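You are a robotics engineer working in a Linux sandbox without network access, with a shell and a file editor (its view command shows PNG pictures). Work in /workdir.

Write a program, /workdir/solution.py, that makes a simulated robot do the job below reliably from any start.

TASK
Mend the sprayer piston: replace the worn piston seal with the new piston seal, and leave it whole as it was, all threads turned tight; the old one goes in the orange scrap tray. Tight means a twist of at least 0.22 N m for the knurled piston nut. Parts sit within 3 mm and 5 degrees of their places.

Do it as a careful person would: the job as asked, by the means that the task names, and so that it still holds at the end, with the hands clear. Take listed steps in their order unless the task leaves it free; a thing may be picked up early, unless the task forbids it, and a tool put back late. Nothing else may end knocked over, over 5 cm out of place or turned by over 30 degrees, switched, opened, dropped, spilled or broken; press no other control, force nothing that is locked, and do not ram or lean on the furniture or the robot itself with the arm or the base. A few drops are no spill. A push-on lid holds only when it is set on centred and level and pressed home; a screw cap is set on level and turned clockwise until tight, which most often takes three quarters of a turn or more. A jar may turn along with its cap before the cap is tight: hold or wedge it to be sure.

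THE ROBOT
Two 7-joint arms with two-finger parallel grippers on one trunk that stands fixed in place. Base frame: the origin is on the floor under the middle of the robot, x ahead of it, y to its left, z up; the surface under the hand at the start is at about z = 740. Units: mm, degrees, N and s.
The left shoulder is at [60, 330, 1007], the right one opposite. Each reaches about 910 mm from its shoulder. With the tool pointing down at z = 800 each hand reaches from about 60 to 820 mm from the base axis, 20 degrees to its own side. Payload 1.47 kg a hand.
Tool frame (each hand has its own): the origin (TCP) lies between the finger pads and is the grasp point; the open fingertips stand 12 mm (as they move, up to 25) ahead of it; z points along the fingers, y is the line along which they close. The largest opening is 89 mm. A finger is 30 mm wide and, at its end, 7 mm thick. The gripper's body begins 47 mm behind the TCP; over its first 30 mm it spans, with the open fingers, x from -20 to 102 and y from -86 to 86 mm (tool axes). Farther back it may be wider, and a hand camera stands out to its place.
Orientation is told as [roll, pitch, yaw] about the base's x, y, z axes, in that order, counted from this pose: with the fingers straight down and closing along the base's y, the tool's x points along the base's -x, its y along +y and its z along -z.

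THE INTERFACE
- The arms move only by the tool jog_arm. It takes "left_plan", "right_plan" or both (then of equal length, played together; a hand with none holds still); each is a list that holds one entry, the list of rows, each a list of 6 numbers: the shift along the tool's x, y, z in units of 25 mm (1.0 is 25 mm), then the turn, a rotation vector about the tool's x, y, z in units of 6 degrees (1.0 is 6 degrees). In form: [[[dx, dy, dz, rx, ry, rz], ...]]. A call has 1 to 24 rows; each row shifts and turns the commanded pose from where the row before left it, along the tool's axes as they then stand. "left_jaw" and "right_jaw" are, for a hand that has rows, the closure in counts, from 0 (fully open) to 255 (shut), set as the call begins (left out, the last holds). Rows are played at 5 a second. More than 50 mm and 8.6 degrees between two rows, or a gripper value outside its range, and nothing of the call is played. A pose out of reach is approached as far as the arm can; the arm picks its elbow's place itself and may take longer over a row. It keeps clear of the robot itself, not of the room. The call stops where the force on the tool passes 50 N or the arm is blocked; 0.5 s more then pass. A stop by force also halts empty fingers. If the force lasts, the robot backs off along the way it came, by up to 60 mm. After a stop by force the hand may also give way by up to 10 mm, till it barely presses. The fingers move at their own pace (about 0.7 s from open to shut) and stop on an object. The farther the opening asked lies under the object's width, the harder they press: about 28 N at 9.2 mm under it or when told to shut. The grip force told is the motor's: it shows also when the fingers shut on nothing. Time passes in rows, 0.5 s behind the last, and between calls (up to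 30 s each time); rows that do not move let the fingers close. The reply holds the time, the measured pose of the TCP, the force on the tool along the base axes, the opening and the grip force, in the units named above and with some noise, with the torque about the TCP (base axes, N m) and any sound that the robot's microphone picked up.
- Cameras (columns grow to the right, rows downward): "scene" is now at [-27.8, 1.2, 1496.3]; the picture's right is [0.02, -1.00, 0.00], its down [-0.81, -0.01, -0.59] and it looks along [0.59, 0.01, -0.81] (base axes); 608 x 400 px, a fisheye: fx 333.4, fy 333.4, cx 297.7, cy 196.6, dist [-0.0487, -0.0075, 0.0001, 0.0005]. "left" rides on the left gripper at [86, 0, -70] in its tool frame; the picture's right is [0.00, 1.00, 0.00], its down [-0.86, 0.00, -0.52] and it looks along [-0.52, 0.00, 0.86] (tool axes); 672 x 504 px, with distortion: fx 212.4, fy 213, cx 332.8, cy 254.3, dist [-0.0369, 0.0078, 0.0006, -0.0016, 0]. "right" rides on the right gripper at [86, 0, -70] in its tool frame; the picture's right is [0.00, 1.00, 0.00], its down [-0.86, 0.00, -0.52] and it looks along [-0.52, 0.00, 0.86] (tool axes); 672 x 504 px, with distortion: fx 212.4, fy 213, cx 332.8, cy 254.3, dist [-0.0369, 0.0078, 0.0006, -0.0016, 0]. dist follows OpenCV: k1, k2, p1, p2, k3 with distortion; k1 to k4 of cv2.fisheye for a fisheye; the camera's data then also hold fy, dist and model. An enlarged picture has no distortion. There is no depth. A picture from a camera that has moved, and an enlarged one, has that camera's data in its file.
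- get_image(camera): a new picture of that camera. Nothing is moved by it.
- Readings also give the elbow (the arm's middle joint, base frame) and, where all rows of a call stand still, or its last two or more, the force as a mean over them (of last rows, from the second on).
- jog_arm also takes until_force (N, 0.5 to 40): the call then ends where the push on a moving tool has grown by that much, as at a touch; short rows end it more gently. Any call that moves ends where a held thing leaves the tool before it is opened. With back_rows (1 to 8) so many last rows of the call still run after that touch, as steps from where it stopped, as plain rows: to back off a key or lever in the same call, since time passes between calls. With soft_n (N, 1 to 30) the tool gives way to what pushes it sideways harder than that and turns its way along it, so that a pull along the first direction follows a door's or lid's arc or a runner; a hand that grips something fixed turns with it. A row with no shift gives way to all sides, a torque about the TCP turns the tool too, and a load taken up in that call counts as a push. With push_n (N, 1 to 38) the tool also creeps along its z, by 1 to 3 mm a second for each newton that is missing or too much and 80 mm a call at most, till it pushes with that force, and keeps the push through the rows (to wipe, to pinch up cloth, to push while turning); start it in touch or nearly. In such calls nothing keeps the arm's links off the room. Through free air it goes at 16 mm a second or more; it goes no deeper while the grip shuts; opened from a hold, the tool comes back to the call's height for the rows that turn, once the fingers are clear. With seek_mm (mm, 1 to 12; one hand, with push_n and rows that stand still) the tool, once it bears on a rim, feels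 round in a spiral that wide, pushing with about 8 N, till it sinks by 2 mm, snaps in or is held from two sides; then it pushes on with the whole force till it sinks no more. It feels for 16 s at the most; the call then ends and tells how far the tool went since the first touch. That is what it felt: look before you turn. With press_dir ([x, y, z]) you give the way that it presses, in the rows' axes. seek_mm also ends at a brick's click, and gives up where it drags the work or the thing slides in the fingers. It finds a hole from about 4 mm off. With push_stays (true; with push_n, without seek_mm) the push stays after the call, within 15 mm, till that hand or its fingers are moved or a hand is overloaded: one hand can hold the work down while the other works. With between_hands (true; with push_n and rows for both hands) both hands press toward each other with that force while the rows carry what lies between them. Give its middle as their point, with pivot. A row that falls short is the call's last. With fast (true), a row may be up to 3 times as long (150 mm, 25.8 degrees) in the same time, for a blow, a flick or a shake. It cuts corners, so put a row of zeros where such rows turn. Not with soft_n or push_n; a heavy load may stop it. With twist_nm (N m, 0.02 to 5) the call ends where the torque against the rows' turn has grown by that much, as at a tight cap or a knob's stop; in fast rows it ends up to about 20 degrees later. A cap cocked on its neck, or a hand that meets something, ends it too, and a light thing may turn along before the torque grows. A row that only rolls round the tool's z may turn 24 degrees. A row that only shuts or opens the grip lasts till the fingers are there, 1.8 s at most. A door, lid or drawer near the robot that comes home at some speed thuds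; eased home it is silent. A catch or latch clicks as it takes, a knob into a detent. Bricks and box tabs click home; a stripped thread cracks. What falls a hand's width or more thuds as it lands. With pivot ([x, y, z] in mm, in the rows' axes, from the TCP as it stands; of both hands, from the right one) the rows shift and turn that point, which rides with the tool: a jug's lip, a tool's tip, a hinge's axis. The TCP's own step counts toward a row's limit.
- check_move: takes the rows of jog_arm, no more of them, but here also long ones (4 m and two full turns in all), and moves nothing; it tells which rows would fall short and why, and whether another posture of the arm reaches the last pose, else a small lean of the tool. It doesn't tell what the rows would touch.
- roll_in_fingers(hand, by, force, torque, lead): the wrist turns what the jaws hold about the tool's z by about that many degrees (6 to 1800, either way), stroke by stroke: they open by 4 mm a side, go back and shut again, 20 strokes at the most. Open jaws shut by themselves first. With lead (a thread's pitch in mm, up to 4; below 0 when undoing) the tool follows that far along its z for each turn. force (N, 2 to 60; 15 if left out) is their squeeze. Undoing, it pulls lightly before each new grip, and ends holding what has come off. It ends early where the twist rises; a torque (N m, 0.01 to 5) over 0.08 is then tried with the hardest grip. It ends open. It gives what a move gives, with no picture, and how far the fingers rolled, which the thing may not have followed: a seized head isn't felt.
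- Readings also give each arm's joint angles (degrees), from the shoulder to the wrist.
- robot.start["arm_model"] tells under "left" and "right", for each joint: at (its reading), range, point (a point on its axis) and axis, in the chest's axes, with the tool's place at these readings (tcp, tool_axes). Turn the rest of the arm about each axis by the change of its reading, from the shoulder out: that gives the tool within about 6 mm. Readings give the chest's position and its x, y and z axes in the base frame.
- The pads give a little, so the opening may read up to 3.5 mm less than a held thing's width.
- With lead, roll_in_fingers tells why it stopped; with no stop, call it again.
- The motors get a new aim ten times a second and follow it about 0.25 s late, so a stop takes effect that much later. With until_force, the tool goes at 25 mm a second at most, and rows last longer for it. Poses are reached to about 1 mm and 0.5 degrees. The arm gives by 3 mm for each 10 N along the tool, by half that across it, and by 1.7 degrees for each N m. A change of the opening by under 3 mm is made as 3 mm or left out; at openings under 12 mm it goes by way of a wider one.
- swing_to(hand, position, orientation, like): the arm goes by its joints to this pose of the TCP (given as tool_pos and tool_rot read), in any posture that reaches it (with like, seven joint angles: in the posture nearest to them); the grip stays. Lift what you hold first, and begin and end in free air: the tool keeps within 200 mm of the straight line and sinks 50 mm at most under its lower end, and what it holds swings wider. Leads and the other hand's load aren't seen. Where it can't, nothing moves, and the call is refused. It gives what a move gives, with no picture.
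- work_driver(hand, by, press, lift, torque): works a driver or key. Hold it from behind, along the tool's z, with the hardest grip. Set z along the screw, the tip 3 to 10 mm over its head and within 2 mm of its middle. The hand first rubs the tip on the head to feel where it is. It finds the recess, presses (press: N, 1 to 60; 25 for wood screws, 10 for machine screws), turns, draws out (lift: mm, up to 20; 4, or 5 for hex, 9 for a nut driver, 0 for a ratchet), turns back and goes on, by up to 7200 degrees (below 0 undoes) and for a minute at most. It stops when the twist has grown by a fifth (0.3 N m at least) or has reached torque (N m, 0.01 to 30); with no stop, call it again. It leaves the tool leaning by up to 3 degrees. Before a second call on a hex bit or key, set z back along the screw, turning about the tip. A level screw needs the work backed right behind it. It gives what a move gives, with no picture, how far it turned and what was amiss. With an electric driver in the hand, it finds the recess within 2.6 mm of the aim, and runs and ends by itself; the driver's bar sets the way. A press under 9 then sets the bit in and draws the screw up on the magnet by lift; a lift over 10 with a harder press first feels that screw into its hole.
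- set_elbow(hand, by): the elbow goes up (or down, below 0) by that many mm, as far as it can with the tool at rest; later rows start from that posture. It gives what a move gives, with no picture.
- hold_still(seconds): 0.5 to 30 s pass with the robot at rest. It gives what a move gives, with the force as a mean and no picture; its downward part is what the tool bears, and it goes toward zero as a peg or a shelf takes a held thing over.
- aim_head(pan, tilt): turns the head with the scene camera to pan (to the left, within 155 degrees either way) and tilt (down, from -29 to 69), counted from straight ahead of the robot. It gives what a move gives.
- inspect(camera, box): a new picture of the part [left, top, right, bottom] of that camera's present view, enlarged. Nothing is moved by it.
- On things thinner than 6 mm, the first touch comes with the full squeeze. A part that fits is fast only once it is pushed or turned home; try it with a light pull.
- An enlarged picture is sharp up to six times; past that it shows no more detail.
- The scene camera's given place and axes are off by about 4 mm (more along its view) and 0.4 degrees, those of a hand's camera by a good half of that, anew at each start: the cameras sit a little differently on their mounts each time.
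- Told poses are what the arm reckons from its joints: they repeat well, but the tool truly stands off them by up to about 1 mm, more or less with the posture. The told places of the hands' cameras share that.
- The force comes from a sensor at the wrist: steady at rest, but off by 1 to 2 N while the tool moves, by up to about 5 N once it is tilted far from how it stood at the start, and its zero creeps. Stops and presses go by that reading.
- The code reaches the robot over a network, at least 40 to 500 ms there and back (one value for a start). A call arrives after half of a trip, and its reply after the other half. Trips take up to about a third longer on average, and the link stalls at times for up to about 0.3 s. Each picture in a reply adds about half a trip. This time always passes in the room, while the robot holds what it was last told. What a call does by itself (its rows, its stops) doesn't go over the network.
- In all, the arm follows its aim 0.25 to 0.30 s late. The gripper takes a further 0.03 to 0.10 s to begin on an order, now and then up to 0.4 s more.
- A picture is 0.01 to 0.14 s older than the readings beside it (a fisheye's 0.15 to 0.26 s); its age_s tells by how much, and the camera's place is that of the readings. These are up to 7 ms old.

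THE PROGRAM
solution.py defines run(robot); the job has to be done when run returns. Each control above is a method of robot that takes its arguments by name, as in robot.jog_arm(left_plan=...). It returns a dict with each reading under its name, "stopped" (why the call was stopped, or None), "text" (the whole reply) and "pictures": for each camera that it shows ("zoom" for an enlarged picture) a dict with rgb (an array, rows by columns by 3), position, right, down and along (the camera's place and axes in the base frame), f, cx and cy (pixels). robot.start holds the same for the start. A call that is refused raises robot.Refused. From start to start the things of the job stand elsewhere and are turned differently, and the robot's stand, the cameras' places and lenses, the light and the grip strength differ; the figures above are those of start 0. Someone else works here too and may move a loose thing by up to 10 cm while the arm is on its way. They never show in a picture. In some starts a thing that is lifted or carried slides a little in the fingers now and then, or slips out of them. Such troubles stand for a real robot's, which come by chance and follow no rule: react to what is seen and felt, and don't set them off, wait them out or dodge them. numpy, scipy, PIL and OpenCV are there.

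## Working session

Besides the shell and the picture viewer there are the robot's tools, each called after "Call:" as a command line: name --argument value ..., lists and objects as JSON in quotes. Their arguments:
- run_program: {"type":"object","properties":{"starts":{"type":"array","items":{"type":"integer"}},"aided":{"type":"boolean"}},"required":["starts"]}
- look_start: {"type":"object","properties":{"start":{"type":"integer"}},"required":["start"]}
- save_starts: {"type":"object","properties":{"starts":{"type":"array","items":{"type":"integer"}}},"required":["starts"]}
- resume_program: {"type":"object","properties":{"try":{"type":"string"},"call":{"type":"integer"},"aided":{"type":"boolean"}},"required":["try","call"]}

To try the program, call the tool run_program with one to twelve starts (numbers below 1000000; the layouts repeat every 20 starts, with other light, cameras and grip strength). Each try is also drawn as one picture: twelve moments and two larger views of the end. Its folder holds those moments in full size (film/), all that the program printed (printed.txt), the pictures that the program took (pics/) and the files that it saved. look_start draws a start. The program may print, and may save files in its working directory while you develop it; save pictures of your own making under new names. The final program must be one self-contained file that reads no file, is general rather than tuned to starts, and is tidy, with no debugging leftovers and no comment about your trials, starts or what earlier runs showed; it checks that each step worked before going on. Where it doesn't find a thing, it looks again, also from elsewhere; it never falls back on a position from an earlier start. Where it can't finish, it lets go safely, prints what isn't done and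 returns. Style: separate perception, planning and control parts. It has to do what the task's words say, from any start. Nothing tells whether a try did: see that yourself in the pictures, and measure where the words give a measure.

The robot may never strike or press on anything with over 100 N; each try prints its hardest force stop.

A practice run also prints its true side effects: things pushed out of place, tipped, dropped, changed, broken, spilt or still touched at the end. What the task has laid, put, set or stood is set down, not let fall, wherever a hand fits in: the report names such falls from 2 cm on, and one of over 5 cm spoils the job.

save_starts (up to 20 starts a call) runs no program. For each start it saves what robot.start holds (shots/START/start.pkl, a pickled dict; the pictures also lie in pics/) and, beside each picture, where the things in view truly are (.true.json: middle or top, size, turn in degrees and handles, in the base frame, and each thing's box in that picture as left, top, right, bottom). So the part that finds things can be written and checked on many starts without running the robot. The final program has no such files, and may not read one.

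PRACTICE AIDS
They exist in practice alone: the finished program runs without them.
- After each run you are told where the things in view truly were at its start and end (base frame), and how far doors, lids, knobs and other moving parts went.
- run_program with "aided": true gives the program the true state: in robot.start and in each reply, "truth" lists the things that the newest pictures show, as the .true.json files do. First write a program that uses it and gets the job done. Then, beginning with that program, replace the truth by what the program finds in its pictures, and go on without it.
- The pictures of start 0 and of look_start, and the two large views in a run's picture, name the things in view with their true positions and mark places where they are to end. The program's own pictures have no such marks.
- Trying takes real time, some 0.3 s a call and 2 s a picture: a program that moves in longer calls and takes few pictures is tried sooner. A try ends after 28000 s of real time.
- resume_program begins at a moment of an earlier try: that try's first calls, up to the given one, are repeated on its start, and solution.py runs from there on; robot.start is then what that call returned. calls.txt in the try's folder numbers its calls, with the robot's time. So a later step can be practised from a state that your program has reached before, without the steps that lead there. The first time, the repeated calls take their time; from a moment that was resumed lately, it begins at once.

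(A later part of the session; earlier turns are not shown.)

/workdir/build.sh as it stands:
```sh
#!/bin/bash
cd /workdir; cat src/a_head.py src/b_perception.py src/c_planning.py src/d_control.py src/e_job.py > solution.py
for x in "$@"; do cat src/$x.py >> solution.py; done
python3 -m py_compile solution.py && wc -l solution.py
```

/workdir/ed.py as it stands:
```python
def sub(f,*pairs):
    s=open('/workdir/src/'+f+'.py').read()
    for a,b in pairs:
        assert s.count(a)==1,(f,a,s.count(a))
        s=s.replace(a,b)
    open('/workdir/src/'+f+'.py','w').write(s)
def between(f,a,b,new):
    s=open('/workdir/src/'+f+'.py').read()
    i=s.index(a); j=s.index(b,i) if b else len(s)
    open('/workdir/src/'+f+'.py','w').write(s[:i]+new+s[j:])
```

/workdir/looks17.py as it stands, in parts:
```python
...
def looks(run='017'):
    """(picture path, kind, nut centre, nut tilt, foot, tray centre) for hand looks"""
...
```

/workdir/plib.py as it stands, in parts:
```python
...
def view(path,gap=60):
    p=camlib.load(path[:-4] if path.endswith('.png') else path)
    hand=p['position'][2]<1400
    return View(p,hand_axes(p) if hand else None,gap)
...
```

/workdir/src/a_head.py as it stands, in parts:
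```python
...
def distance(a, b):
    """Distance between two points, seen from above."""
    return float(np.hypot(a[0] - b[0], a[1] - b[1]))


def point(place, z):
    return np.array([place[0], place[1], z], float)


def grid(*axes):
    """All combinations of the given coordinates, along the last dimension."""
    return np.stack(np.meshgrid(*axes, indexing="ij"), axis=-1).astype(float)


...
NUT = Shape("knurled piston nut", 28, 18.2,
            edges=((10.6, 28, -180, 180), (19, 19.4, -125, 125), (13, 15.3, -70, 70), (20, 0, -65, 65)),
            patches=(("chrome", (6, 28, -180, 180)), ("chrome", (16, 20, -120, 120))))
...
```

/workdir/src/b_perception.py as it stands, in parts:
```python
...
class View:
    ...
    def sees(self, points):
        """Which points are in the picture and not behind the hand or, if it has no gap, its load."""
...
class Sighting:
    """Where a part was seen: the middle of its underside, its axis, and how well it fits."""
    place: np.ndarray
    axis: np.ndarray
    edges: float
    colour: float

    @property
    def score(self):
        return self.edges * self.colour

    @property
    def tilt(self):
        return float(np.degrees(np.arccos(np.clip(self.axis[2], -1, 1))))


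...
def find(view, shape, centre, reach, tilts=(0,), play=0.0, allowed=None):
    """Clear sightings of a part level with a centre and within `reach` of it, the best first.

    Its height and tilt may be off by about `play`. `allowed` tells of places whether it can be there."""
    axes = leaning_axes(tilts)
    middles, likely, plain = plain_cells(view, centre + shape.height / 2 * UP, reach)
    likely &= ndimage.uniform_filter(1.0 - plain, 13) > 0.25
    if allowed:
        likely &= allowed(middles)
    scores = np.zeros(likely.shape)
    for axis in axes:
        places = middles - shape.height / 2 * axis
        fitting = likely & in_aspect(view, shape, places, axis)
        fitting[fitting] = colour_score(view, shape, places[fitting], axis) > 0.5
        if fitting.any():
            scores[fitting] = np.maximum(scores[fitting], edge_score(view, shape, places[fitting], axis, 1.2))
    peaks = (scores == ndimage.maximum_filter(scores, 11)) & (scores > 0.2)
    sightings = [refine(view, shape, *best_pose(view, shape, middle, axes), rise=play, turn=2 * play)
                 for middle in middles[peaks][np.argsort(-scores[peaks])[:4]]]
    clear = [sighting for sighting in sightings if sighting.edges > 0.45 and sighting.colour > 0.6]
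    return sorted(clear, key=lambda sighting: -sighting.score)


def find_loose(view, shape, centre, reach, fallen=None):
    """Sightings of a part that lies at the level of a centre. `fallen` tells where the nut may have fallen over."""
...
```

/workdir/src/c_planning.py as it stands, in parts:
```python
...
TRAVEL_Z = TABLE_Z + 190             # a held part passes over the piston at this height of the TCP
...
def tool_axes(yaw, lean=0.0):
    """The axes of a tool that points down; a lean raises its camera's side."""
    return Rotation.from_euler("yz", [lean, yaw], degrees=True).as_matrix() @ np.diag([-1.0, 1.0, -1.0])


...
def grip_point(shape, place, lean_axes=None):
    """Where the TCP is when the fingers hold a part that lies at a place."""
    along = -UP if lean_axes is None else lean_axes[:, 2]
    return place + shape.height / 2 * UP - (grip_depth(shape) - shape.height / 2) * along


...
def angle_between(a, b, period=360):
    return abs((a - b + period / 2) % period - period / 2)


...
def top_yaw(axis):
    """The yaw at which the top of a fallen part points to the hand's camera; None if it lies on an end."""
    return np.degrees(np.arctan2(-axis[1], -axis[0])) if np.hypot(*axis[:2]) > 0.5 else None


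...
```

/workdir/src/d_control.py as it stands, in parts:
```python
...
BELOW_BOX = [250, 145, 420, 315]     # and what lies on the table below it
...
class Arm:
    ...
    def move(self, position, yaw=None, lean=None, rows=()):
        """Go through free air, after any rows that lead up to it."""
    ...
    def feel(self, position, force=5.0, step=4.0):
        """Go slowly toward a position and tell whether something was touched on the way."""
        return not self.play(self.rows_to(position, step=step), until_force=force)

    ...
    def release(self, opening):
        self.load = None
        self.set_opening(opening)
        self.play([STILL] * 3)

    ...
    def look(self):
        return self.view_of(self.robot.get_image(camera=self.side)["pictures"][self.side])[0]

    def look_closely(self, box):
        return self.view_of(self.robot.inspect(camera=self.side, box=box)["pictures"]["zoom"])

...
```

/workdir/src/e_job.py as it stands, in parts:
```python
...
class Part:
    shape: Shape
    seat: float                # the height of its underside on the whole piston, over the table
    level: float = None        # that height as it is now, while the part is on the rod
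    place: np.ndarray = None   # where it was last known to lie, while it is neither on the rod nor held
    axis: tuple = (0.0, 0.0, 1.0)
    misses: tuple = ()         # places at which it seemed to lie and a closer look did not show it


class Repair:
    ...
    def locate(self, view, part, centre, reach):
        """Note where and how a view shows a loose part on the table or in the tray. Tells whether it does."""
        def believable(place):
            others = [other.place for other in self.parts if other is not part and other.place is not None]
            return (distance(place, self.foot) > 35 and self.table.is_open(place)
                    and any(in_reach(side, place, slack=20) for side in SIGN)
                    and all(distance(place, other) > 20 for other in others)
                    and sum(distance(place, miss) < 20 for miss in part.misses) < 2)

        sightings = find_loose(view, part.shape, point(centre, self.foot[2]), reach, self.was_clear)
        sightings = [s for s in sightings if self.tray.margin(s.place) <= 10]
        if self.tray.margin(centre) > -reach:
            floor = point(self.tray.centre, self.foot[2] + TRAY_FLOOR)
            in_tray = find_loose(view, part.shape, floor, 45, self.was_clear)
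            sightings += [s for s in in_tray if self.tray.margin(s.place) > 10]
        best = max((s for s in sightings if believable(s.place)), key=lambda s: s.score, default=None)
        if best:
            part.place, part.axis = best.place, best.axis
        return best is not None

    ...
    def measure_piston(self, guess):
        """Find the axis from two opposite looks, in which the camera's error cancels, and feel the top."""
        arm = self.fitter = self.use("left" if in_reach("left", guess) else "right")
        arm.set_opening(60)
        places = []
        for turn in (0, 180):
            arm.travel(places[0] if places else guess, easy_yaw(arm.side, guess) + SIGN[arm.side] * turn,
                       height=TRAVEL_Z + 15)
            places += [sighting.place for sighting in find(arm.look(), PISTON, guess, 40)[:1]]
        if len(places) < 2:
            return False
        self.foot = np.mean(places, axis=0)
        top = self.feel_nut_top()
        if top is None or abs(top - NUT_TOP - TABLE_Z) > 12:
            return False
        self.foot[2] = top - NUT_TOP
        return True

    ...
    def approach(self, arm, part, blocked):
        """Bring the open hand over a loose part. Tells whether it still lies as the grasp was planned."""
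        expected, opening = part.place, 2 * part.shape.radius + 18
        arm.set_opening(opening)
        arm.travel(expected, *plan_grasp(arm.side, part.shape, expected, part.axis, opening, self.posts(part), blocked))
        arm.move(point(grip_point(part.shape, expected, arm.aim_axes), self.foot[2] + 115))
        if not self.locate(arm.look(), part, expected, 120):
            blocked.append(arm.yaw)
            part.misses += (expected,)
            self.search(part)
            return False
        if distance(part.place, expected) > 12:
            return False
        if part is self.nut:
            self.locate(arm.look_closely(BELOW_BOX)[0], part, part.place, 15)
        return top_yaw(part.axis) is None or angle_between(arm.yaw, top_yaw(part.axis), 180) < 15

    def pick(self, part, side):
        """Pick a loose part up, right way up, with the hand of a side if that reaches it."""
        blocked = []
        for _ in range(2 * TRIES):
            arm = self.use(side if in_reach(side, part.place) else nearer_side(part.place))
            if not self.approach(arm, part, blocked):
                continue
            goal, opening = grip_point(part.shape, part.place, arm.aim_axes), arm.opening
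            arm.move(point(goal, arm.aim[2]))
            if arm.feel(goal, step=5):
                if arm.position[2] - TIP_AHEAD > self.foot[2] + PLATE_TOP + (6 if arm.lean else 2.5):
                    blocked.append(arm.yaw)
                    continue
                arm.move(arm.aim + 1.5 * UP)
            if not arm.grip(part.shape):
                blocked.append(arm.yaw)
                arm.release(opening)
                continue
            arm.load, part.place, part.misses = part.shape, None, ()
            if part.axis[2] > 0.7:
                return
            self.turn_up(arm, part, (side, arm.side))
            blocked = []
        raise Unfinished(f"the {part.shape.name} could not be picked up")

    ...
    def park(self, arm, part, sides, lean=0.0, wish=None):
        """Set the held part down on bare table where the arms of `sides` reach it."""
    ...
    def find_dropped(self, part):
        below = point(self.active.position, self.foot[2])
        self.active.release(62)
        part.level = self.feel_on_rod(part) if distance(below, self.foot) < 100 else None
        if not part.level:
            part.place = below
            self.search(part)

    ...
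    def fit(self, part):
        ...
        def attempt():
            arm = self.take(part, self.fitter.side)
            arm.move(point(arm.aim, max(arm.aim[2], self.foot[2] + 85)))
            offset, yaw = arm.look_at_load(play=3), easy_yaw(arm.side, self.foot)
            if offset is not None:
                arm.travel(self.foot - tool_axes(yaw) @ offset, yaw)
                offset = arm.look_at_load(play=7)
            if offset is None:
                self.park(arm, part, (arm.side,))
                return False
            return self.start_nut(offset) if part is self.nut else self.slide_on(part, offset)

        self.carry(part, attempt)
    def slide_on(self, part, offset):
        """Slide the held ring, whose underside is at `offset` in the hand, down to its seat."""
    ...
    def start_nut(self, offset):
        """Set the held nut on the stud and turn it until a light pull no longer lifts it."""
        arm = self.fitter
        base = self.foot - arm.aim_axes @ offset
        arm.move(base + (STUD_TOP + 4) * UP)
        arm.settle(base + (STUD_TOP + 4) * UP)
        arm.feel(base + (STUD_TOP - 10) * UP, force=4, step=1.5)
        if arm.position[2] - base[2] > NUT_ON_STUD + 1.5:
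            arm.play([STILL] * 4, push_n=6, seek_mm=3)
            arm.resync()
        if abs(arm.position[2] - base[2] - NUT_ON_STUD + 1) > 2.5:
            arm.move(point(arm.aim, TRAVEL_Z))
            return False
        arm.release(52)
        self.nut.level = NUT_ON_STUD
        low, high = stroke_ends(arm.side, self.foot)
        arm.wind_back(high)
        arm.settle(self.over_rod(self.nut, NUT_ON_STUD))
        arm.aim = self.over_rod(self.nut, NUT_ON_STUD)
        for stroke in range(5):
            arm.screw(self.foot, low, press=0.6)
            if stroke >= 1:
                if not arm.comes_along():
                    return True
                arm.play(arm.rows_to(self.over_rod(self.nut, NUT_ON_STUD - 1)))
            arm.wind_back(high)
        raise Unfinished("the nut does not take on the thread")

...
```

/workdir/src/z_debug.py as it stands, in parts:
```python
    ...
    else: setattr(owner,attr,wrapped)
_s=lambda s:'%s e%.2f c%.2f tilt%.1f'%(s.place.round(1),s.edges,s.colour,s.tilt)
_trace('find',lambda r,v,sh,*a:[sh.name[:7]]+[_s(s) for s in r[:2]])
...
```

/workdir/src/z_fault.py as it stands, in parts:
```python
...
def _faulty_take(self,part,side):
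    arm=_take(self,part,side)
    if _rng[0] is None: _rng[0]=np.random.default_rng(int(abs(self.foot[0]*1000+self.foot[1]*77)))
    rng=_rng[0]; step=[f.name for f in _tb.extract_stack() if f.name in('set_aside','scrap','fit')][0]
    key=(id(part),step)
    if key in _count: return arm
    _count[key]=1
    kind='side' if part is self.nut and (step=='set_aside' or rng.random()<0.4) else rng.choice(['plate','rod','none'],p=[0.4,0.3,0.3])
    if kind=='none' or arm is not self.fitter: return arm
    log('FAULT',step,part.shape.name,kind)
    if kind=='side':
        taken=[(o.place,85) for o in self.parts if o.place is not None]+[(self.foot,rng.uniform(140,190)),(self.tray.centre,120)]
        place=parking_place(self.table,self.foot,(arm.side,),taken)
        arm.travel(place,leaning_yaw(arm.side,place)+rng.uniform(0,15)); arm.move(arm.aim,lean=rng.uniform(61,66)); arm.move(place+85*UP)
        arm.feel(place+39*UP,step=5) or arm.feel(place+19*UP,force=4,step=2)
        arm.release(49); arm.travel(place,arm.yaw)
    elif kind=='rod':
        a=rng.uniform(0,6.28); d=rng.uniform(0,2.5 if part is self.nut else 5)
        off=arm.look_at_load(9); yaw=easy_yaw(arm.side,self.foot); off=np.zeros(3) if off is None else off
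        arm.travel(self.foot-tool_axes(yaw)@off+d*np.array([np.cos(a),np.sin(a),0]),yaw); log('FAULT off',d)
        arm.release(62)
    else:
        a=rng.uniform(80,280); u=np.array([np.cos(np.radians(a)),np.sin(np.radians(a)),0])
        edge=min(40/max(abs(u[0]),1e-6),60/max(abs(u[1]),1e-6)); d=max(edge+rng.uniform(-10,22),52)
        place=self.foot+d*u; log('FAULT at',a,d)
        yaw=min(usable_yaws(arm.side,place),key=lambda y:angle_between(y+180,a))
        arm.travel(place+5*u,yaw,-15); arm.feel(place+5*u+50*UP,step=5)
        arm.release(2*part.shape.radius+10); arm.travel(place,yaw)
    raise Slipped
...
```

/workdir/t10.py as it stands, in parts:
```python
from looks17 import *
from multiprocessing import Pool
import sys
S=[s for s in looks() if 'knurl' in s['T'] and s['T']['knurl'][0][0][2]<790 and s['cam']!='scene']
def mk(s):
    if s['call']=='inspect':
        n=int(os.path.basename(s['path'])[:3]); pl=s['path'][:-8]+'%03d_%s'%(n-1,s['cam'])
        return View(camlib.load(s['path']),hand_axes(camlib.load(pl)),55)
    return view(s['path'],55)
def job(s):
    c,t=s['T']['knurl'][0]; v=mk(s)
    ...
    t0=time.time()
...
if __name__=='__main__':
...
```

```bash
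cd /workdir && cat > t12.py <<'EOF'
from looks17 import *
from multiprocessing import Pool
S=[s for s in looks('013') if 'knurl' in s['T'] and s['T']['knurl'][0][0][2]<790 and s['cam']!='scene' and s['call']=='get_image' and 'pick' in s['who']]
def job(s):
    c,t=s['T']['knurl'][0]; v=view(s['path'],55)
    if not v.sees(c) or distance(v.eye-v.tool_axes@np.array([86,0,-70.]),c)>25: return None
    r=sorted(find_loose(v,NUT,point(c,740),120,lambda m:m[...,0]>0),key=lambda x:-x.score)
    good=[x for x in r if distance(x.place,c)<15]; bad=[x for x in r if distance(x.place,c)>=15]
    return (s['path'][14:17]+'/'+s['path'].split('/')[-1][:5],t,*['[%.0f e%.2f err%.0f]'%(x.tilt,x.score,distance(x.place,c)) for x in good[:3]],'| bad',*['%.0f:%.2f'%(x.tilt,x.score) for x in bad[:2]])
if __name__=='__main__':
    print(len(S))
    with Pool(2) as p:
        for r in p.map(job,S):
            if r: print(*r)
EOF
time python3 t12.py
```

```text
93
47//259_l 0 [0 e0.77 err1] [176 e0.72 err1] [91 e0.57 err2] | bad
47//269_l 0 [0 e0.79 err2] [176 e0.71 err2] [86 e0.58 err3] | bad
49//061_l 0 [0 e0.73 err3] [177 e0.69 err5] [93 e0.56 err5] | bad
49//247_l 0 [0 e0.73 err3] [177 e0.66 err5] [92 e0.55 err5] | bad
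60//213_l 0 [0 e0.65 err3] [177 e0.63 err3] [92 e0.50 err4] | bad
61//063_l 0 [176 e0.67 err4] [0 e0.66 err1] [107 e0.45 err3] | bad
61//266_l 0 [176 e0.66 err4] [0 e0.66 err1] [92 e0.49 err2] | bad
62//231_l 0 [176 e0.70 err1] [0 e0.70 err2] [91 e0.59 err1] | bad
63//236_l 0 [0 e0.81 err2] [178 e0.69 err4] [93 e0.58 err3] | bad
64//233_l 0 [177 e0.59 err3] [0 e0.54 err3] [91 e0.47 err3] | bad
65//228_l 0 [0 e0.58 err1] [176 e0.56 err5] | bad
66//226_l 0 [0 e0.70 err4] [177 e0.64 err4] [92 e0.50 err4] | bad
71//239_l 0 [0 e0.71 err2] [177 e0.69 err2] [94 e0.55 err1] | bad
75//277_l 0 [0 e0.66 err5] [175 e0.63 err2] [114 e0.47 err11] | bad
78//278_l 0 [0 e0.77 err3] [177 e0.70 err2] [95 e0.52 err2] | bad
real	0m57.063s
user	1m45.170s
sys	0m3.850s
```

```bash
cd /workdir && python3 - <<'EOF'
from ed import *
sub('b_perception',('''    @property
    def score(self):
        return self.edges * self.colour

    @property
    def tilt(self):
        return float(np.degrees(np.arccos(np.clip(self.axis[2], -1, 1))))
''','''    @property
    def score(self):
        """A part counts as fallen over only if that fits clearly better."""
        return self.edges * self.colour * (1.0 if is_upright(self.axis) else 0.85)
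'''),
('''    clear = [sighting for sighting in sightings if sighting.edges > 0.45 and sighting.colour > 0.6]
''','''    clear = [s for s in sightings if s.edges > (0.4 if shape.ribs else 0.45) and s.colour > 0.6]
'''))
sub('a_head',('''def grid(*axes):''','''def is_upright(axis):
    return axis[2] > 0.7


def grid(*axes):'''))
sub('e_job',
('''    misses: tuple = ()         # places''','''    fell: bool = False         # it has slipped out of the fingers, and so may have turned over
    misses: tuple = ()         # places'''),
('''        sightings = find_loose(view, part.shape, point(centre, self.foot[2]), reach, self.was_clear)
''','''        fallen = self.was_clear if part.fell else None
        sightings = find_loose(view, part.shape, point(centre, self.foot[2]), reach, fallen)
'''),
('find_loose(view, part.shape, floor, 45, self.was_clear)','find_loose(view, part.shape, floor, 45, fallen)'),
('''        arm.move(point(grip_point(part.shape, expected, arm.aim_axes), self.foot[2] + 115))
        if not self.locate(arm.look(), part, expected, 120):
''','''        if arm.feel(point(grip_point(part.shape, expected, arm.aim_axes), self.foot[2] + 115), step=5):
            blocked.append(arm.yaw)
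            return False
        seen_closely = part.fell and self.locate(arm.look_closely(BELOW_BOX)[0], part, expected, 25)
        if not seen_closely and not self.locate(arm.look(), part, expected, 120):
'''),
('''        if distance(part.place, expected) > 12:
            return False
        if part is self.nut:
            self.locate(arm.look_closely(BELOW_BOX)[0], part, part.place, 15)
        return top_yaw(part.axis) is None or angle_between(arm.yaw, top_yaw(part.axis), 180) < 15
''','''        across = top_yaw(part.axis) is None or angle_between(arm.yaw, top_yaw(part.axis), 180) < 15
        return across and distance(part.place, expected) < 12
'''),
('if part.axis[2] > 0.7:','if is_upright(part.axis):'),
('''        self.active.release(62)
        part.level =''','''        self.active.release(62)
        part.fell = True
        part.level ='''),
('''            if offset is None:
                self.park(arm, part, (arm.side,))
                return False
            return self.start_nut(offset) if part is self.nut else self.slide_on(part, offset)
''','''            if offset is not None and (self.start_nut(offset) if part is self.nut else self.slide_on(part, offset)):
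                return True
            self.park(arm, part, (arm.side,))
            return False
'''),
('''            arm.move(point(arm.aim, TRAVEL_Z))
            return False
        arm.release(52)''','''            return False
        arm.release(52)'''))
sub('z_debug',("s.colour,s.tilt)","s.colour,np.degrees(np.arccos(min(1,s.axis[2]))))"))
EOF
sed -i 's/x\.tilt/np.degrees(np.arccos(min(1,x.axis[2])))/g' t10.py t12.py
./build.sh z_debug z_fault; grep -n "def slide_on" -A22 src/e_job.py | tail -8
```

```text
1405 solution.py
416-            return False
417-        arm.release(60)
418-        part.level = part.seat
419-        return True
420-
421-    def start_nut(self, offset):
422-        """Set the held nut on the stud and turn it until a light pull no longer lifts it."""
423-        arm = self.fitter
```

```bash
cd /workdir && python3 - <<'EOF'
from ed import *
sub('z_fault',("(step=='set_aside' or rng.random()<0.4)","rng.random()<(0.2 if step=='set_aside' else 0.9)"),
("    if kind=='none' or arm","    if part is self.nut and step=='set_aside' and kind!='side': kind='none'\n    if kind=='none' or arm"))
EOF
./build.sh z_debug z_fault
```

```text
1406 solution.py
```

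Call:
run_program --starts '[168,170,173,176,177,179]' --aided true

```text
start 168: the program ran to its end; ended at 724 s after 345 calls; force stops 0; side effects: none; picture: runs/018_start168/film.png
truly, at the start (base frame, mm): new piston seal middle [430.0, -37.0, 747.0], turned 149.0 degrees; blue packing ring middle [540.0, 70.0, 821.0], turned -90.0 degrees; leather packing ring middle [540.0, 70.0, 832.0], turned -90.0 degrees; blue packing ring middle [540.0, 70.0, 843.0], turned -90.0 degrees; brass gland middle [540.0, 70.0, 855.0], turned -90.0 degrees; knurled piston nut middle [540.0, 70.0, 875.0], turned -90.0 degrees; worn piston seal middle [540.0, 70.0, 809.0], turned -90.0 degrees; scrap top [511.0, -160.0, 744.0], turned 89.0 degrees; orange scrap tray middle [511.0, -160.0, 752.0], turned 89.0 degrees
truly, at the end (base frame, mm): new piston seal middle [560.0, 267.0, 747.0], turned 142.0 degrees; blue packing ring middle [429.0, 243.0, 745.0], turned 179.0 degrees; leather packing ring middle [356.0, 30.0, 745.0], turned -44.0 degrees; blue packing ring middle [372.0, 180.0, 745.0], turned -73.0 degrees; brass gland middle [501.0, 200.0, 746.0], turned -116.0 degrees; knurled piston nut middle [408.0, 97.0, 754.0], turned -179.0 degrees; worn piston seal middle [508.0, -160.0, 751.0], turned -105.0 degrees; scrap top [511.0, -160.0, 744.0], turned 89.0 degrees; arm cover middle [430.0, 456.0, 757.0], turned -90.0 degrees; door buffer middle [380.0, 485.0, 752.0], turned -90.0 degrees; white sample box right front ear middle [370.0, -491.0, 741.0], turned to -0.0 degrees (shut 90.0, open 0.0); hinge damper middle [427.0, 514.0, 762.0], turned -90.0 degrees; white sample box inner wall middle [475.0, -440.0, 741.0], turned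 to 0.0 degrees (shut 90.0, open 0.0); flange cover middle [477.0, 485.0, 755.0], turned -90.0 degrees; white sample box wall top middle [475.0, -466.0, 741.0], turned to -0.0 degrees (shut 90.0, open 0.0); white sample box front wall middle [475.0, -493.0, 741.0], turned to -0.0 degrees (shut 90.0, open 0.0)
truly, parts that move: white sample box right front ear turns from 90 (shut) to 0 (open) degrees: -0 at the start, -0 to -0 on the way, -0 at the end; white sample box inner wall turns from 90 (shut) to 0 (open) degrees: 0 at the start, 0 to 0 on the way, 0 at the end; white sample box wall top turns from 90 (shut) to 0 (open) degrees: -0 at the start, -0 to -0 on the way, -0 at the end; white sample box front wall turns from 90 (shut) to 0 (open) degrees: -0 at the start, -0 to -0 on the way, -0 at the end; white sample box left front ear turns from 90 (shut) to 0 (open) degrees: -0 at the start, -0 to -0 on the way, -0 at the end
Stopped: the new piston seal could not be put in its place. Not done: put the new piston seal on; put the blue packing ring on; put the leather packing ring on; put the blue packing ring on; put the brass gland on; start the nut on its thread; turn the nut tight; check the finished piston; check that the worn seal is still in the tray.

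start 170: the program ran to its end; ended at 640 s after 329 calls; force stops 0; side effects: none; picture: runs/018_start170/film.png
truly, at the start (base frame, mm): new piston seal middle [423.0, -63.0, 747.0], turned 109.0 degrees; blue packing ring middle [540.0, 70.0, 821.0], turned -90.0 degrees; leather packing ring middle [540.0, 70.0, 832.0], turned -90.0 degrees; blue packing ring middle [540.0, 70.0, 843.0], turned -90.0 degrees; brass gland middle [540.0, 70.0, 855.0], turned -90.0 degrees; knurled piston nut middle [540.0, 70.0, 875.0], turned -90.0 degrees; worn piston seal middle [540.0, 70.0, 809.0], turned -90.0 degrees; scrap top [533.0, -117.0, 744.0], turned 88.0 degrees; orange scrap tray middle [533.0, -117.0, 752.0], turned 88.0 degrees
truly, at the end (base frame, mm): new piston seal middle [509.0, 286.0, 747.0], turned 115.0 degrees; blue packing ring middle [438.0, 243.0, 745.0], turned -62.0 degrees; leather packing ring middle [375.0, 19.0, 745.0], turned -94.0 degrees; blue packing ring middle [375.0, 177.0, 745.0], turned -89.0 degrees; brass gland middle [513.0, 202.0, 746.0], turned -92.0 degrees; knurled piston nut middle [408.0, 96.0, 754.0], turned -178.0 degrees; worn piston seal middle [527.0, -120.0, 751.0], turned -162.0 degrees; scrap top [533.0, -117.0, 744.0], turned 88.0 degrees; arm cover middle [430.0, 456.0, 757.0], turned -90.0 degrees; door buffer middle [380.0, 485.0, 752.0], turned -90.0 degrees; white sample box right front ear middle [370.0, -491.0, 741.0], turned to -0.0 degrees (shut 90.0, open 0.0); hinge damper middle [427.0, 514.0, 762.0], turned -90.0 degrees; white sample box inner wall middle [475.0, -439.0, 741.0], turned to 0.0 degrees (shut 90.0, open 0.0); flange cover middle [477.0, 485.0, 755.0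], turned -90.0 degrees; white sample box wall top middle [475.0, -466.0, 741.0], turned to -0.0 degrees (shut 90.0, open 0.0); white sample box front wall middle [475.0, -493.0, 741.0], turned to -0.0 degrees (shut 90.0, open 0.0)
truly, parts that move: white sample box right front ear turns from 90 (shut) to 0 (open) degrees: -0 at the start, -0 to -0 on the way, -0 at the end; white sample box inner wall turns from 90 (shut) to 0 (open) degrees: 0 at the start, 0 to 0 on the way, 0 at the end; white sample box wall top turns from 90 (shut) to 0 (open) degrees: -0 at the start, -0 to -0 on the way, -0 at the end; white sample box front wall turns from 90 (shut) to 0 (open) degrees: -0 at the start, -0 to -0 on the way, -0 at the end; white sample box left front ear turns from 90 (shut) to 0 (open) degrees: -0 at the start, -0 to -0 on the way, -0 at the end
Stopped: the new piston seal could not be put in its place. Not done: put the new piston seal on; put the blue packing ring on; put the leather packing ring on; put the blue packing ring on; put the brass gland on; start the nut on its thread; turn the nut tight; check the finished piston; check that the worn seal is still in the tray.

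start 173: the program ran to its end; ended at 557 s after 256 calls; force stops 0; side effects: none; picture: runs/018_start173/film.png
truly, at the start (base frame, mm): new piston seal middle [412.0, 68.0, 747.0], turned -108.0 degrees; blue packing ring middle [540.0, 120.0, 821.0], turned -90.0 degrees; leather packing ring middle [540.0, 120.0, 832.0], turned -90.0 degrees; blue packing ring middle [540.0, 120.0, 843.0], turned -90.0 degrees; brass gland middle [540.0, 120.0, 855.0], turned -90.0 degrees; knurled piston nut middle [540.0, 120.0, 875.0], turned -90.0 degrees; worn piston seal middle [540.0, 120.0, 809.0], turned -90.0 degrees; scrap top [603.0, -62.0, 744.0], turned -119.0 degrees; arm cover middle [430.0, 506.0, 757.0], turned -90.0 degrees
truly, at the end (base frame, mm): new piston seal middle [412.0, 68.0, 747.0], turned -108.0 degrees; blue packing ring middle [451.0, 317.0, 745.0], turned 106.0 degrees; leather packing ring middle [388.0, 257.0, 745.0], turned -103.0 degrees; blue packing ring middle [475.0, -2.0, 745.0], turned 150.0 degrees; brass gland middle [503.0, 251.0, 746.0], turned -91.0 degrees; knurled piston nut middle [405.0, 153.0, 754.0], turned -173.0 degrees; worn piston seal middle [540.0, 118.0, 859.0], turned -68.0 degrees; scrap top [603.0, -62.0, 744.0], turned -119.0 degrees; white sample box right front ear middle [370.0, -441.0, 741.0], turned to -0.0 degrees (shut 90.0, open 0.0); white sample box inner wall middle [475.0, -390.0, 741.0], turned to 0.0 degrees (shut 90.0, open 0.0); arm cover middle [430.0, 506.0, 757.0], turned -90.0 degrees; white sample box wall top middle [475.0, -416.0, 741.0], turned to -0.0 degrees (shut 90.0, open 0.0); door buffer middle [380.0, 535.0, 752.0], turned -90.0 degrees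; white sample box front wall middle [475.0, -443.0, 741.0], turned to -0.0 degrees (shut 90.0, open 0.0); white sample box right side middle [370.0, -548.0, 741.0], turned to 0.0 degrees (shut 90.0, open 0.0); hinge damper middle [427.0, 564.0, 762.0], turned -90.0 degrees
truly, parts that move: white sample box right front ear turns from 90 (shut) to 0 (open) degrees: -0 at the start, -0 to -0 on the way, -0 at the end; white sample box inner wall turns from 90 (shut) to 0 (open) degrees: 0 at the start, 0 to 0 on the way, 0 at the end; white sample box wall top turns from 90 (shut) to 0 (open) degrees: -0 at the start, -0 to -0 on the way, -0 at the end; white sample box front wall turns from 90 (shut) to 0 (open) degrees: -0 at the start, -0 to -0 on the way, -0 at the end; white sample box right side turns from 90 (shut) to 0 (open) degrees: 0 at the start, 0 to 0 on the way, 0 at the end
Stopped: the worn piston seal is nowhere to be seen within reach. Not done: lay the worn seal in the scrap tray; put the new piston seal on; put the blue packing ring on; put the leather packing ring on; put the blue packing ring on; put the brass gland on; start the nut on its thread; turn the nut tight; check the finished piston; check that the worn seal is still in the tray.

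start 176: the program ran to its end; ended at 839 s after 393 calls; force stops 0; side effects: none; picture: runs/018_start176/film.png
truly, at the start (base frame, mm): new piston seal middle [444.0, -100.0, 747.0], turned -146.0 degrees; blue packing ring middle [540.0, -30.0, 821.0], turned -90.0 degrees; leather packing ring middle [540.0, -30.0, 832.0], turned -90.0 degrees; blue packing ring middle [540.0, -30.0, 843.0], turned -90.0 degrees; brass gland middle [540.0, -30.0, 855.0], turned -90.0 degrees; knurled piston nut middle [540.0, -30.0, 875.0], turned -90.0 degrees; worn piston seal middle [540.0, -30.0, 809.0], turned -90.0 degrees; scrap top [581.0, -203.0, 744.0], turned 88.0 degrees
truly, at the end (base frame, mm): new piston seal middle [507.0, 187.0, 747.0], turned -143.0 degrees; blue packing ring middle [353.0, -70.0, 745.0], turned 179.0 degrees; leather packing ring middle [427.0, 149.0, 745.0], turned 142.0 degrees; blue packing ring middle [372.0, 75.0, 745.0], turned -111.0 degrees; brass gland middle [514.0, 102.0, 746.0], turned -94.0 degrees; knurled piston nut middle [407.0, -4.0, 754.0], turned 172.0 degrees; worn piston seal middle [582.0, -201.0, 751.0], turned -91.0 degrees; scrap top [581.0, -203.0, 744.0], turned 88.0 degrees; door buffer middle [380.0, 385.0, 752.0], turned -90.0 degrees; arm cover middle [430.0, 356.0, 757.0], turned -90.0 degrees; hinge damper middle [427.0, 414.0, 762.0], turned -90.0 degrees; flange cover middle [477.0, 385.0, 755.0], turned -90.0 degrees; fittings board middle [505.0, 385.0, 752.0], turned -90.0 degrees; yellow taped hinge middle [586.0, 385.0, 766.0], turned -90.0 degrees; white sample box inner wall middle [475.0, -540.0, 741.0], turned to 0.0 degrees (shut 90.0, open 0.0); white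 sample box right front ear middle [370.0, -591.0, 741.0], turned to -0.0 degrees (shut 90.0, open 0.0)
truly, parts that move: white sample box inner wall turns from 90 (shut) to 0 (open) degrees: 0 at the start, 0 to 0 on the way, 0 at the end; white sample box right front ear turns from 90 (shut) to 0 (open) degrees: -0 at the start, -0 to -0 on the way, -0 at the end; white sample box wall top turns from 90 (shut) to 0 (open) degrees: -0 at the start, -0 to -0 on the way, -0 at the end
Stopped: the new piston seal could not be put in its place. Not done: put the new piston seal on; put the blue packing ring on; put the leather packing ring on; put the blue packing ring on; put the brass gland on; start the nut on its thread; turn the nut tight; check the finished piston; check that the worn seal is still in the tray.

start 177: the program ran to its end; ended at 594 s after 277 calls; force stops 0; side effects: none; picture: runs/018_start177/film.png
truly, at the start (base frame, mm): new piston seal middle [550.0, 38.0, 747.0], turned -113.0 degrees; blue packing ring middle [640.0, 120.0, 821.0], turned -90.0 degrees; leather packing ring middle [640.0, 120.0, 832.0], turned -90.0 degrees; blue packing ring middle [640.0, 120.0, 843.0], turned -90.0 degrees; brass gland middle [640.0, 120.0, 855.0], turned -90.0 degrees; knurled piston nut middle [640.0, 120.0, 875.0], turned -90.0 degrees; worn piston seal middle [640.0, 120.0, 809.0], turned -90.0 degrees; scrap top [612.0, -95.0, 744.0], turned -71.0 degrees
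truly, at the end (base frame, mm): new piston seal middle [641.0, 119.0, 859.0], turned -103.0 degrees; blue packing ring middle [532.0, 291.0, 745.0], turned -79.0 degrees; leather packing ring middle [458.0, 78.0, 745.0], turned -87.0 degrees; blue packing ring middle [471.0, 227.0, 745.0], turned -50.0 degrees; brass gland middle [610.0, 253.0, 746.0], turned 179.0 degrees; knurled piston nut middle [507.0, 148.0, 754.0], turned -179.0 degrees; worn piston seal middle [607.0, -95.0, 751.0], turned -50.0 degrees; scrap top [612.0, -96.0, 744.0], turned -71.0 degrees; white sample box right front ear middle [470.0, -441.0, 741.0], turned to -0.0 degrees (shut 90.0, open 0.0); door buffer middle [480.0, 535.0, 752.0], turned -90.0 degrees; arm cover middle [530.0, 506.0, 757.0], turned -90.0 degrees; white sample box right side middle [470.0, -548.0, 741.0], turned to 0.0 degrees (shut 90.0, open 0.0); white sample box inner wall middle [575.0, -390.0, 741.0], turned to 0.0 degrees (shut 90.0, open 0.0)
truly, parts that move: white sample box right front ear turns from 90 (shut) to 0 (open) degrees: -0 at the start, -0 to -0 on the way, -0 at the end; white sample box right side turns from 90 (shut) to 0 (open) degrees: 0 at the start, 0 to 0 on the way, 0 at the end; white sample box inner wall turns from 90 (shut) to 0 (open) degrees: 0 at the start, 0 to 0 on the way, 0 at the end; white sample box wall top turns from 90 (shut) to 0 (open) degrees: -0 at the start, -0 to -0 on the way, -0 at the end; white sample box front wall turns from 90 (shut) to 0 (open) degrees: -0 at the start, -0 to -0 on the way, -0 at the end; white sample box left front ear turns from 90 (shut) to 0 (open) degrees: -0 at the start, -0 to -0 on the way, -0 at the end
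Stopped: the new piston seal is nowhere to be seen within reach. Not done: put the new piston seal on; put the blue packing ring on; put the leather packing ring on; put the blue packing ring on; put the brass gland on; start the nut on its thread; turn the nut tight; check the finished piston; check that the worn seal is still in the tray.

start 179: the program ran to its end; ended at 887 s after 401 calls; force stops 0; side effects: none; picture: runs/018_start179/film.png
truly, at the start (base frame, mm): new piston seal middle [392.0, -150.0, 747.0], turned -59.0 degrees; blue packing ring middle [490.0, 70.0, 821.0], turned -90.0 degrees; leather packing ring middle [490.0, 70.0, 832.0], turned -90.0 degrees; blue packing ring middle [490.0, 70.0, 843.0], turned -90.0 degrees; brass gland middle [490.0, 70.0, 855.0], turned -90.0 degrees; knurled piston nut middle [490.0, 70.0, 875.0], turned -90.0 degrees; worn piston seal middle [490.0, 70.0, 809.0], turned -90.0 degrees; scrap top [516.0, -115.0, 744.0], turned -141.0 degrees; leaflet middle [745.0, 94.0, 873.0], turned -99.0 degrees; arm cover middle [380.0, 456.0, 757.0], turned -90.0 degrees; orange scrap tray middle [516.0, -115.0, 752.0], turned -141.0 degrees; yellow taped hinge middle [536.0, 485.0, 766.0], turned -90.0 degrees; flange cover middle [427.0, 485.0, 755.0], turned -90.0 degrees; fittings board middle [455.0, 485.0, 752.0], turned -90.0 degrees
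truly, at the end (base frame, mm): new piston seal middle [392.0, -150.0, 747.0], turned -59.0 degrees; blue packing ring middle [510.0, 274.0, 745.0], turned 133.0 degrees; leather packing ring middle [385.0, 243.0, 745.0], turned -80.0 degrees; blue packing ring middle [370.0, 11.0, 745.0], turned -97.0 degrees; brass gland middle [458.0, 202.0, 746.0], turned -117.0 degrees; knurled piston nut middle [356.0, 97.0, 754.0], turned 116.0 degrees; worn piston seal middle [491.0, 69.0, 859.0], turned -98.0 degrees; scrap top [516.0, -115.0, 744.0], turned -141.0 degrees; arm cover middle [380.0, 456.0, 757.0], turned -90.0 degrees; door buffer middle [330.0, 485.0, 752.0], turned -90.0 degrees; hinge damper middle [377.0, 514.0, 762.0], turned -90.0 degrees; white sample box inner wall middle [425.0, -440.0, 741.0], turned to 0.0 degrees (shut 90.0, open 0.0); white sample box right front ear middle [320.0, -491.0, 741.0], turned to -0.0 degrees (shut 90.0, open 0.0); flange cover middle [427.0, 485.0, 755.0], turned -90.0 degrees; white sample box wall top middle [425.0, -466.0, 741.0], turned to -0.0 degrees (shut 90.0, open 0.0); white sample box front wall middle [425.0, -493.0, 741.0], turned to -0.0 degrees (shut 90.0, open 0.0)
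truly, parts that move: white sample box inner wall turns from 90 (shut) to 0 (open) degrees: 0 at the start, 0 to 0 on the way, 0 at the end; white sample box right front ear turns from 90 (shut) to 0 (open) degrees: -0 at the start, -0 to -0 on the way, -0 at the end; white sample box wall top turns from 90 (shut) to 0 (open) degrees: -0 at the start, -0 to -0 on the way, -0 at the end; white sample box front wall turns from 90 (shut) to 0 (open) degrees: -0 at the start, -0 to -0 on the way, -0 at the end; white sample box right side turns from 90 (shut) to 0 (open) degrees: 0 at the start, 0 to 0 on the way, 0 at the end
Stopped: the worn piston seal is nowhere to be seen within reach. Not done: lay the worn seal in the scrap tray; put the new piston seal on; put the blue packing ring on; put the leather packing ring on; put the blue packing ring on; put the brass gland on; start the nut on its thread; turn the nut tight; check the finished piston; check that the worn seal is still in the tray.
```

```bash
cd /workdir && python3 faults.py 018 | cut -c1-420
```

```text
== 018_start168 e blue packing ring on; put the brass gland on; start the nut on its thread; turn the nut tight; check the finished piston; check that the worn seal is still in the tray.
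L laid badhold 
  50 set_aside brass plate: (200 52) rod=None L g/ L GRIP43 laid badhold 
  80 set_aside blue rod: (2) rod=98 badhold laid badhold 
  111 set_aside leather plate: (270 78) rod=None L g L touch5 GRIP42 laid badhold 
  148 set_aside blue plate: (149 52) rod=None L g/ L GRIP43 laid badhold laid L g L GRIP43 badhold laid g L GRIP32 g L g L GRIP43 badhold laid g L GRIP43 badhold laid g L GRIP43 badhold laid g L GRIP43 badhold laid g L GRIP43 badhold laid g L GRIP43 badhold laid g L GRIP43 badhold laid g L GRIP43 badhold laid g L GRIP43 badhold laid
== 018_start170 e blue packing ring on; put the brass gland on; start the nut on its thread; turn the nut tight; check the finished piston; check that the worn seal is still in the tray.
L laid badhold laid badhold laid badhold 
  82 set_aside leather rod: (5) SLIP rod=87 badhold laid badhold 
  115 set_aside blue rod: (4) rod=76 badhold laid badhold 
  145 scrap worn plate: (159 52) rod=None L g/ L GRIP42 laid L g L GRIP43 badhold laid g L GRIP42 badhold laid g L GRIP42 badhold laid g L GRIP42 badhold laid g L GRIP42 badhold laid g L GRIP42 badhold laid g L GRIP42 badhold laid g L GRIP32 g L- L g L GRIP42 badhold laid g L GRIP43 badhold laid g L GRIP43 badhold laid
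== 018_start173 e blue packing ring on; put the brass gland on; start the nut on its thread; turn the nut tight; check the finished piston; check that the worn seal is still in the tray.
L laid badhold laid badhold 
  64 set_aside blue plate: (94 74) rod=None L g L GRIP43 laid badhold 
  104 set_aside leather rod: (5) rod=87 badhold laid badhold 
  138 set_aside blue rod: (3) rod=76 rod=None L g L GRIP42 laid badhold 
  182 scrap worn rod: (1) SLIP rod=None L g L- L- L- L g L- L- L g L- L- L g L- L- L g/ L- L- L- L- L- L- L- L- L- L- L- L-
== 018_start176 e blue packing ring on; put the brass gland on; start the nut on its thread; turn the nut tight; check the finished piston; check that the worn seal is still in the tray.
L laid badhold 
  50 set_aside brass rod: (3) rod=109 badhold laid badhold 
  77 set_aside blue plate: (201 52) rod=None L g/ L GRIP43 laid badhold 
  111 set_aside leather plate: (101 55) rod=None L g L touch31 g/ L touch32 g/ L touch79 g/ L touch32 g/ L touch79 g/ L touch27 g/ L touch79 g/ L touch31 g/ L touch78 g/ L touch7 GRIP42 laid badhold 
  195 set_aside blue rod: (5) rod=None L g L GRIP43 laid badhold laid g L GRIP43 laid L g L GRIP42 badhold laid g L GRIP42 badhold laid g L GRIP42 badhold laid g L GRIP42 badhold laid g L GRIP42 badhold laid g L GRIP42 badhold laid g L GRIP42 badhold laid g L GRIP42 badhold laid g L GRIP42 badhold laid g L GRIP42 badhold laid
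== 018_start177 e blue packing ring on; put the brass gland on; start the nut on its thread; turn the nut tight; check the finished piston; check that the worn seal is still in the tray.
L laid 
  50 set_aside brass plate: (136 64) rod=None L g L GRIP44 laid 
  84 set_aside blue plate: (271 57) rod=None L g L GRIP33 g L- L g L GRIP42 laid laid 
  144 set_aside blue rod: (3) rod=76 laid 
  177 scrap worn plate: (265 77) rod=None L g L GRIP44 laid L g L GRIP43 
  212 fit new rod: (3) rod=None L g L- L- L- L- L g L- L- L- L- L g L- L- L- L- L- L- L- L- L- L- L- L-
== 018_start179 e blue packing ring on; put the brass gland on; start the nut on its thread; turn the nut tight; check the finished piston; check that the worn seal is still in the tray.
L 
  39 set_aside knurled side: SLIP L180 g L180 GRIP35 laid g L132 g L137 GRIP35 laid g L91 g L83 g L89 g L92 GRIP35 laid g L GRIP36 laid badhold 
  118 set_aside brass plate: (213 52) rod=None L g/ L GRIP43 laid 
  150 set_aside blue plate: (212 52) rod=None L g L touch14 g/ L GRIP43 laid 
  190 set_aside leather rod: (0) rod=87 laid 
  221 set_aside blue plate: (115 74) rod=None L g L GRIP42 laid 
  261 scrap worn rod: (3) SLIP rod=None L g/ L- L- L- L g/ L- L- L g/ L- L- L g/ L- L- L g/ L- L- L- L- L g L- L- L- L- L g L- L- L- L- L- L g/ L- L- L g L- L- L- L- L- L g/ L- L- L g L- L- L- L- L- L- L- L- L- L- L- L-
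```

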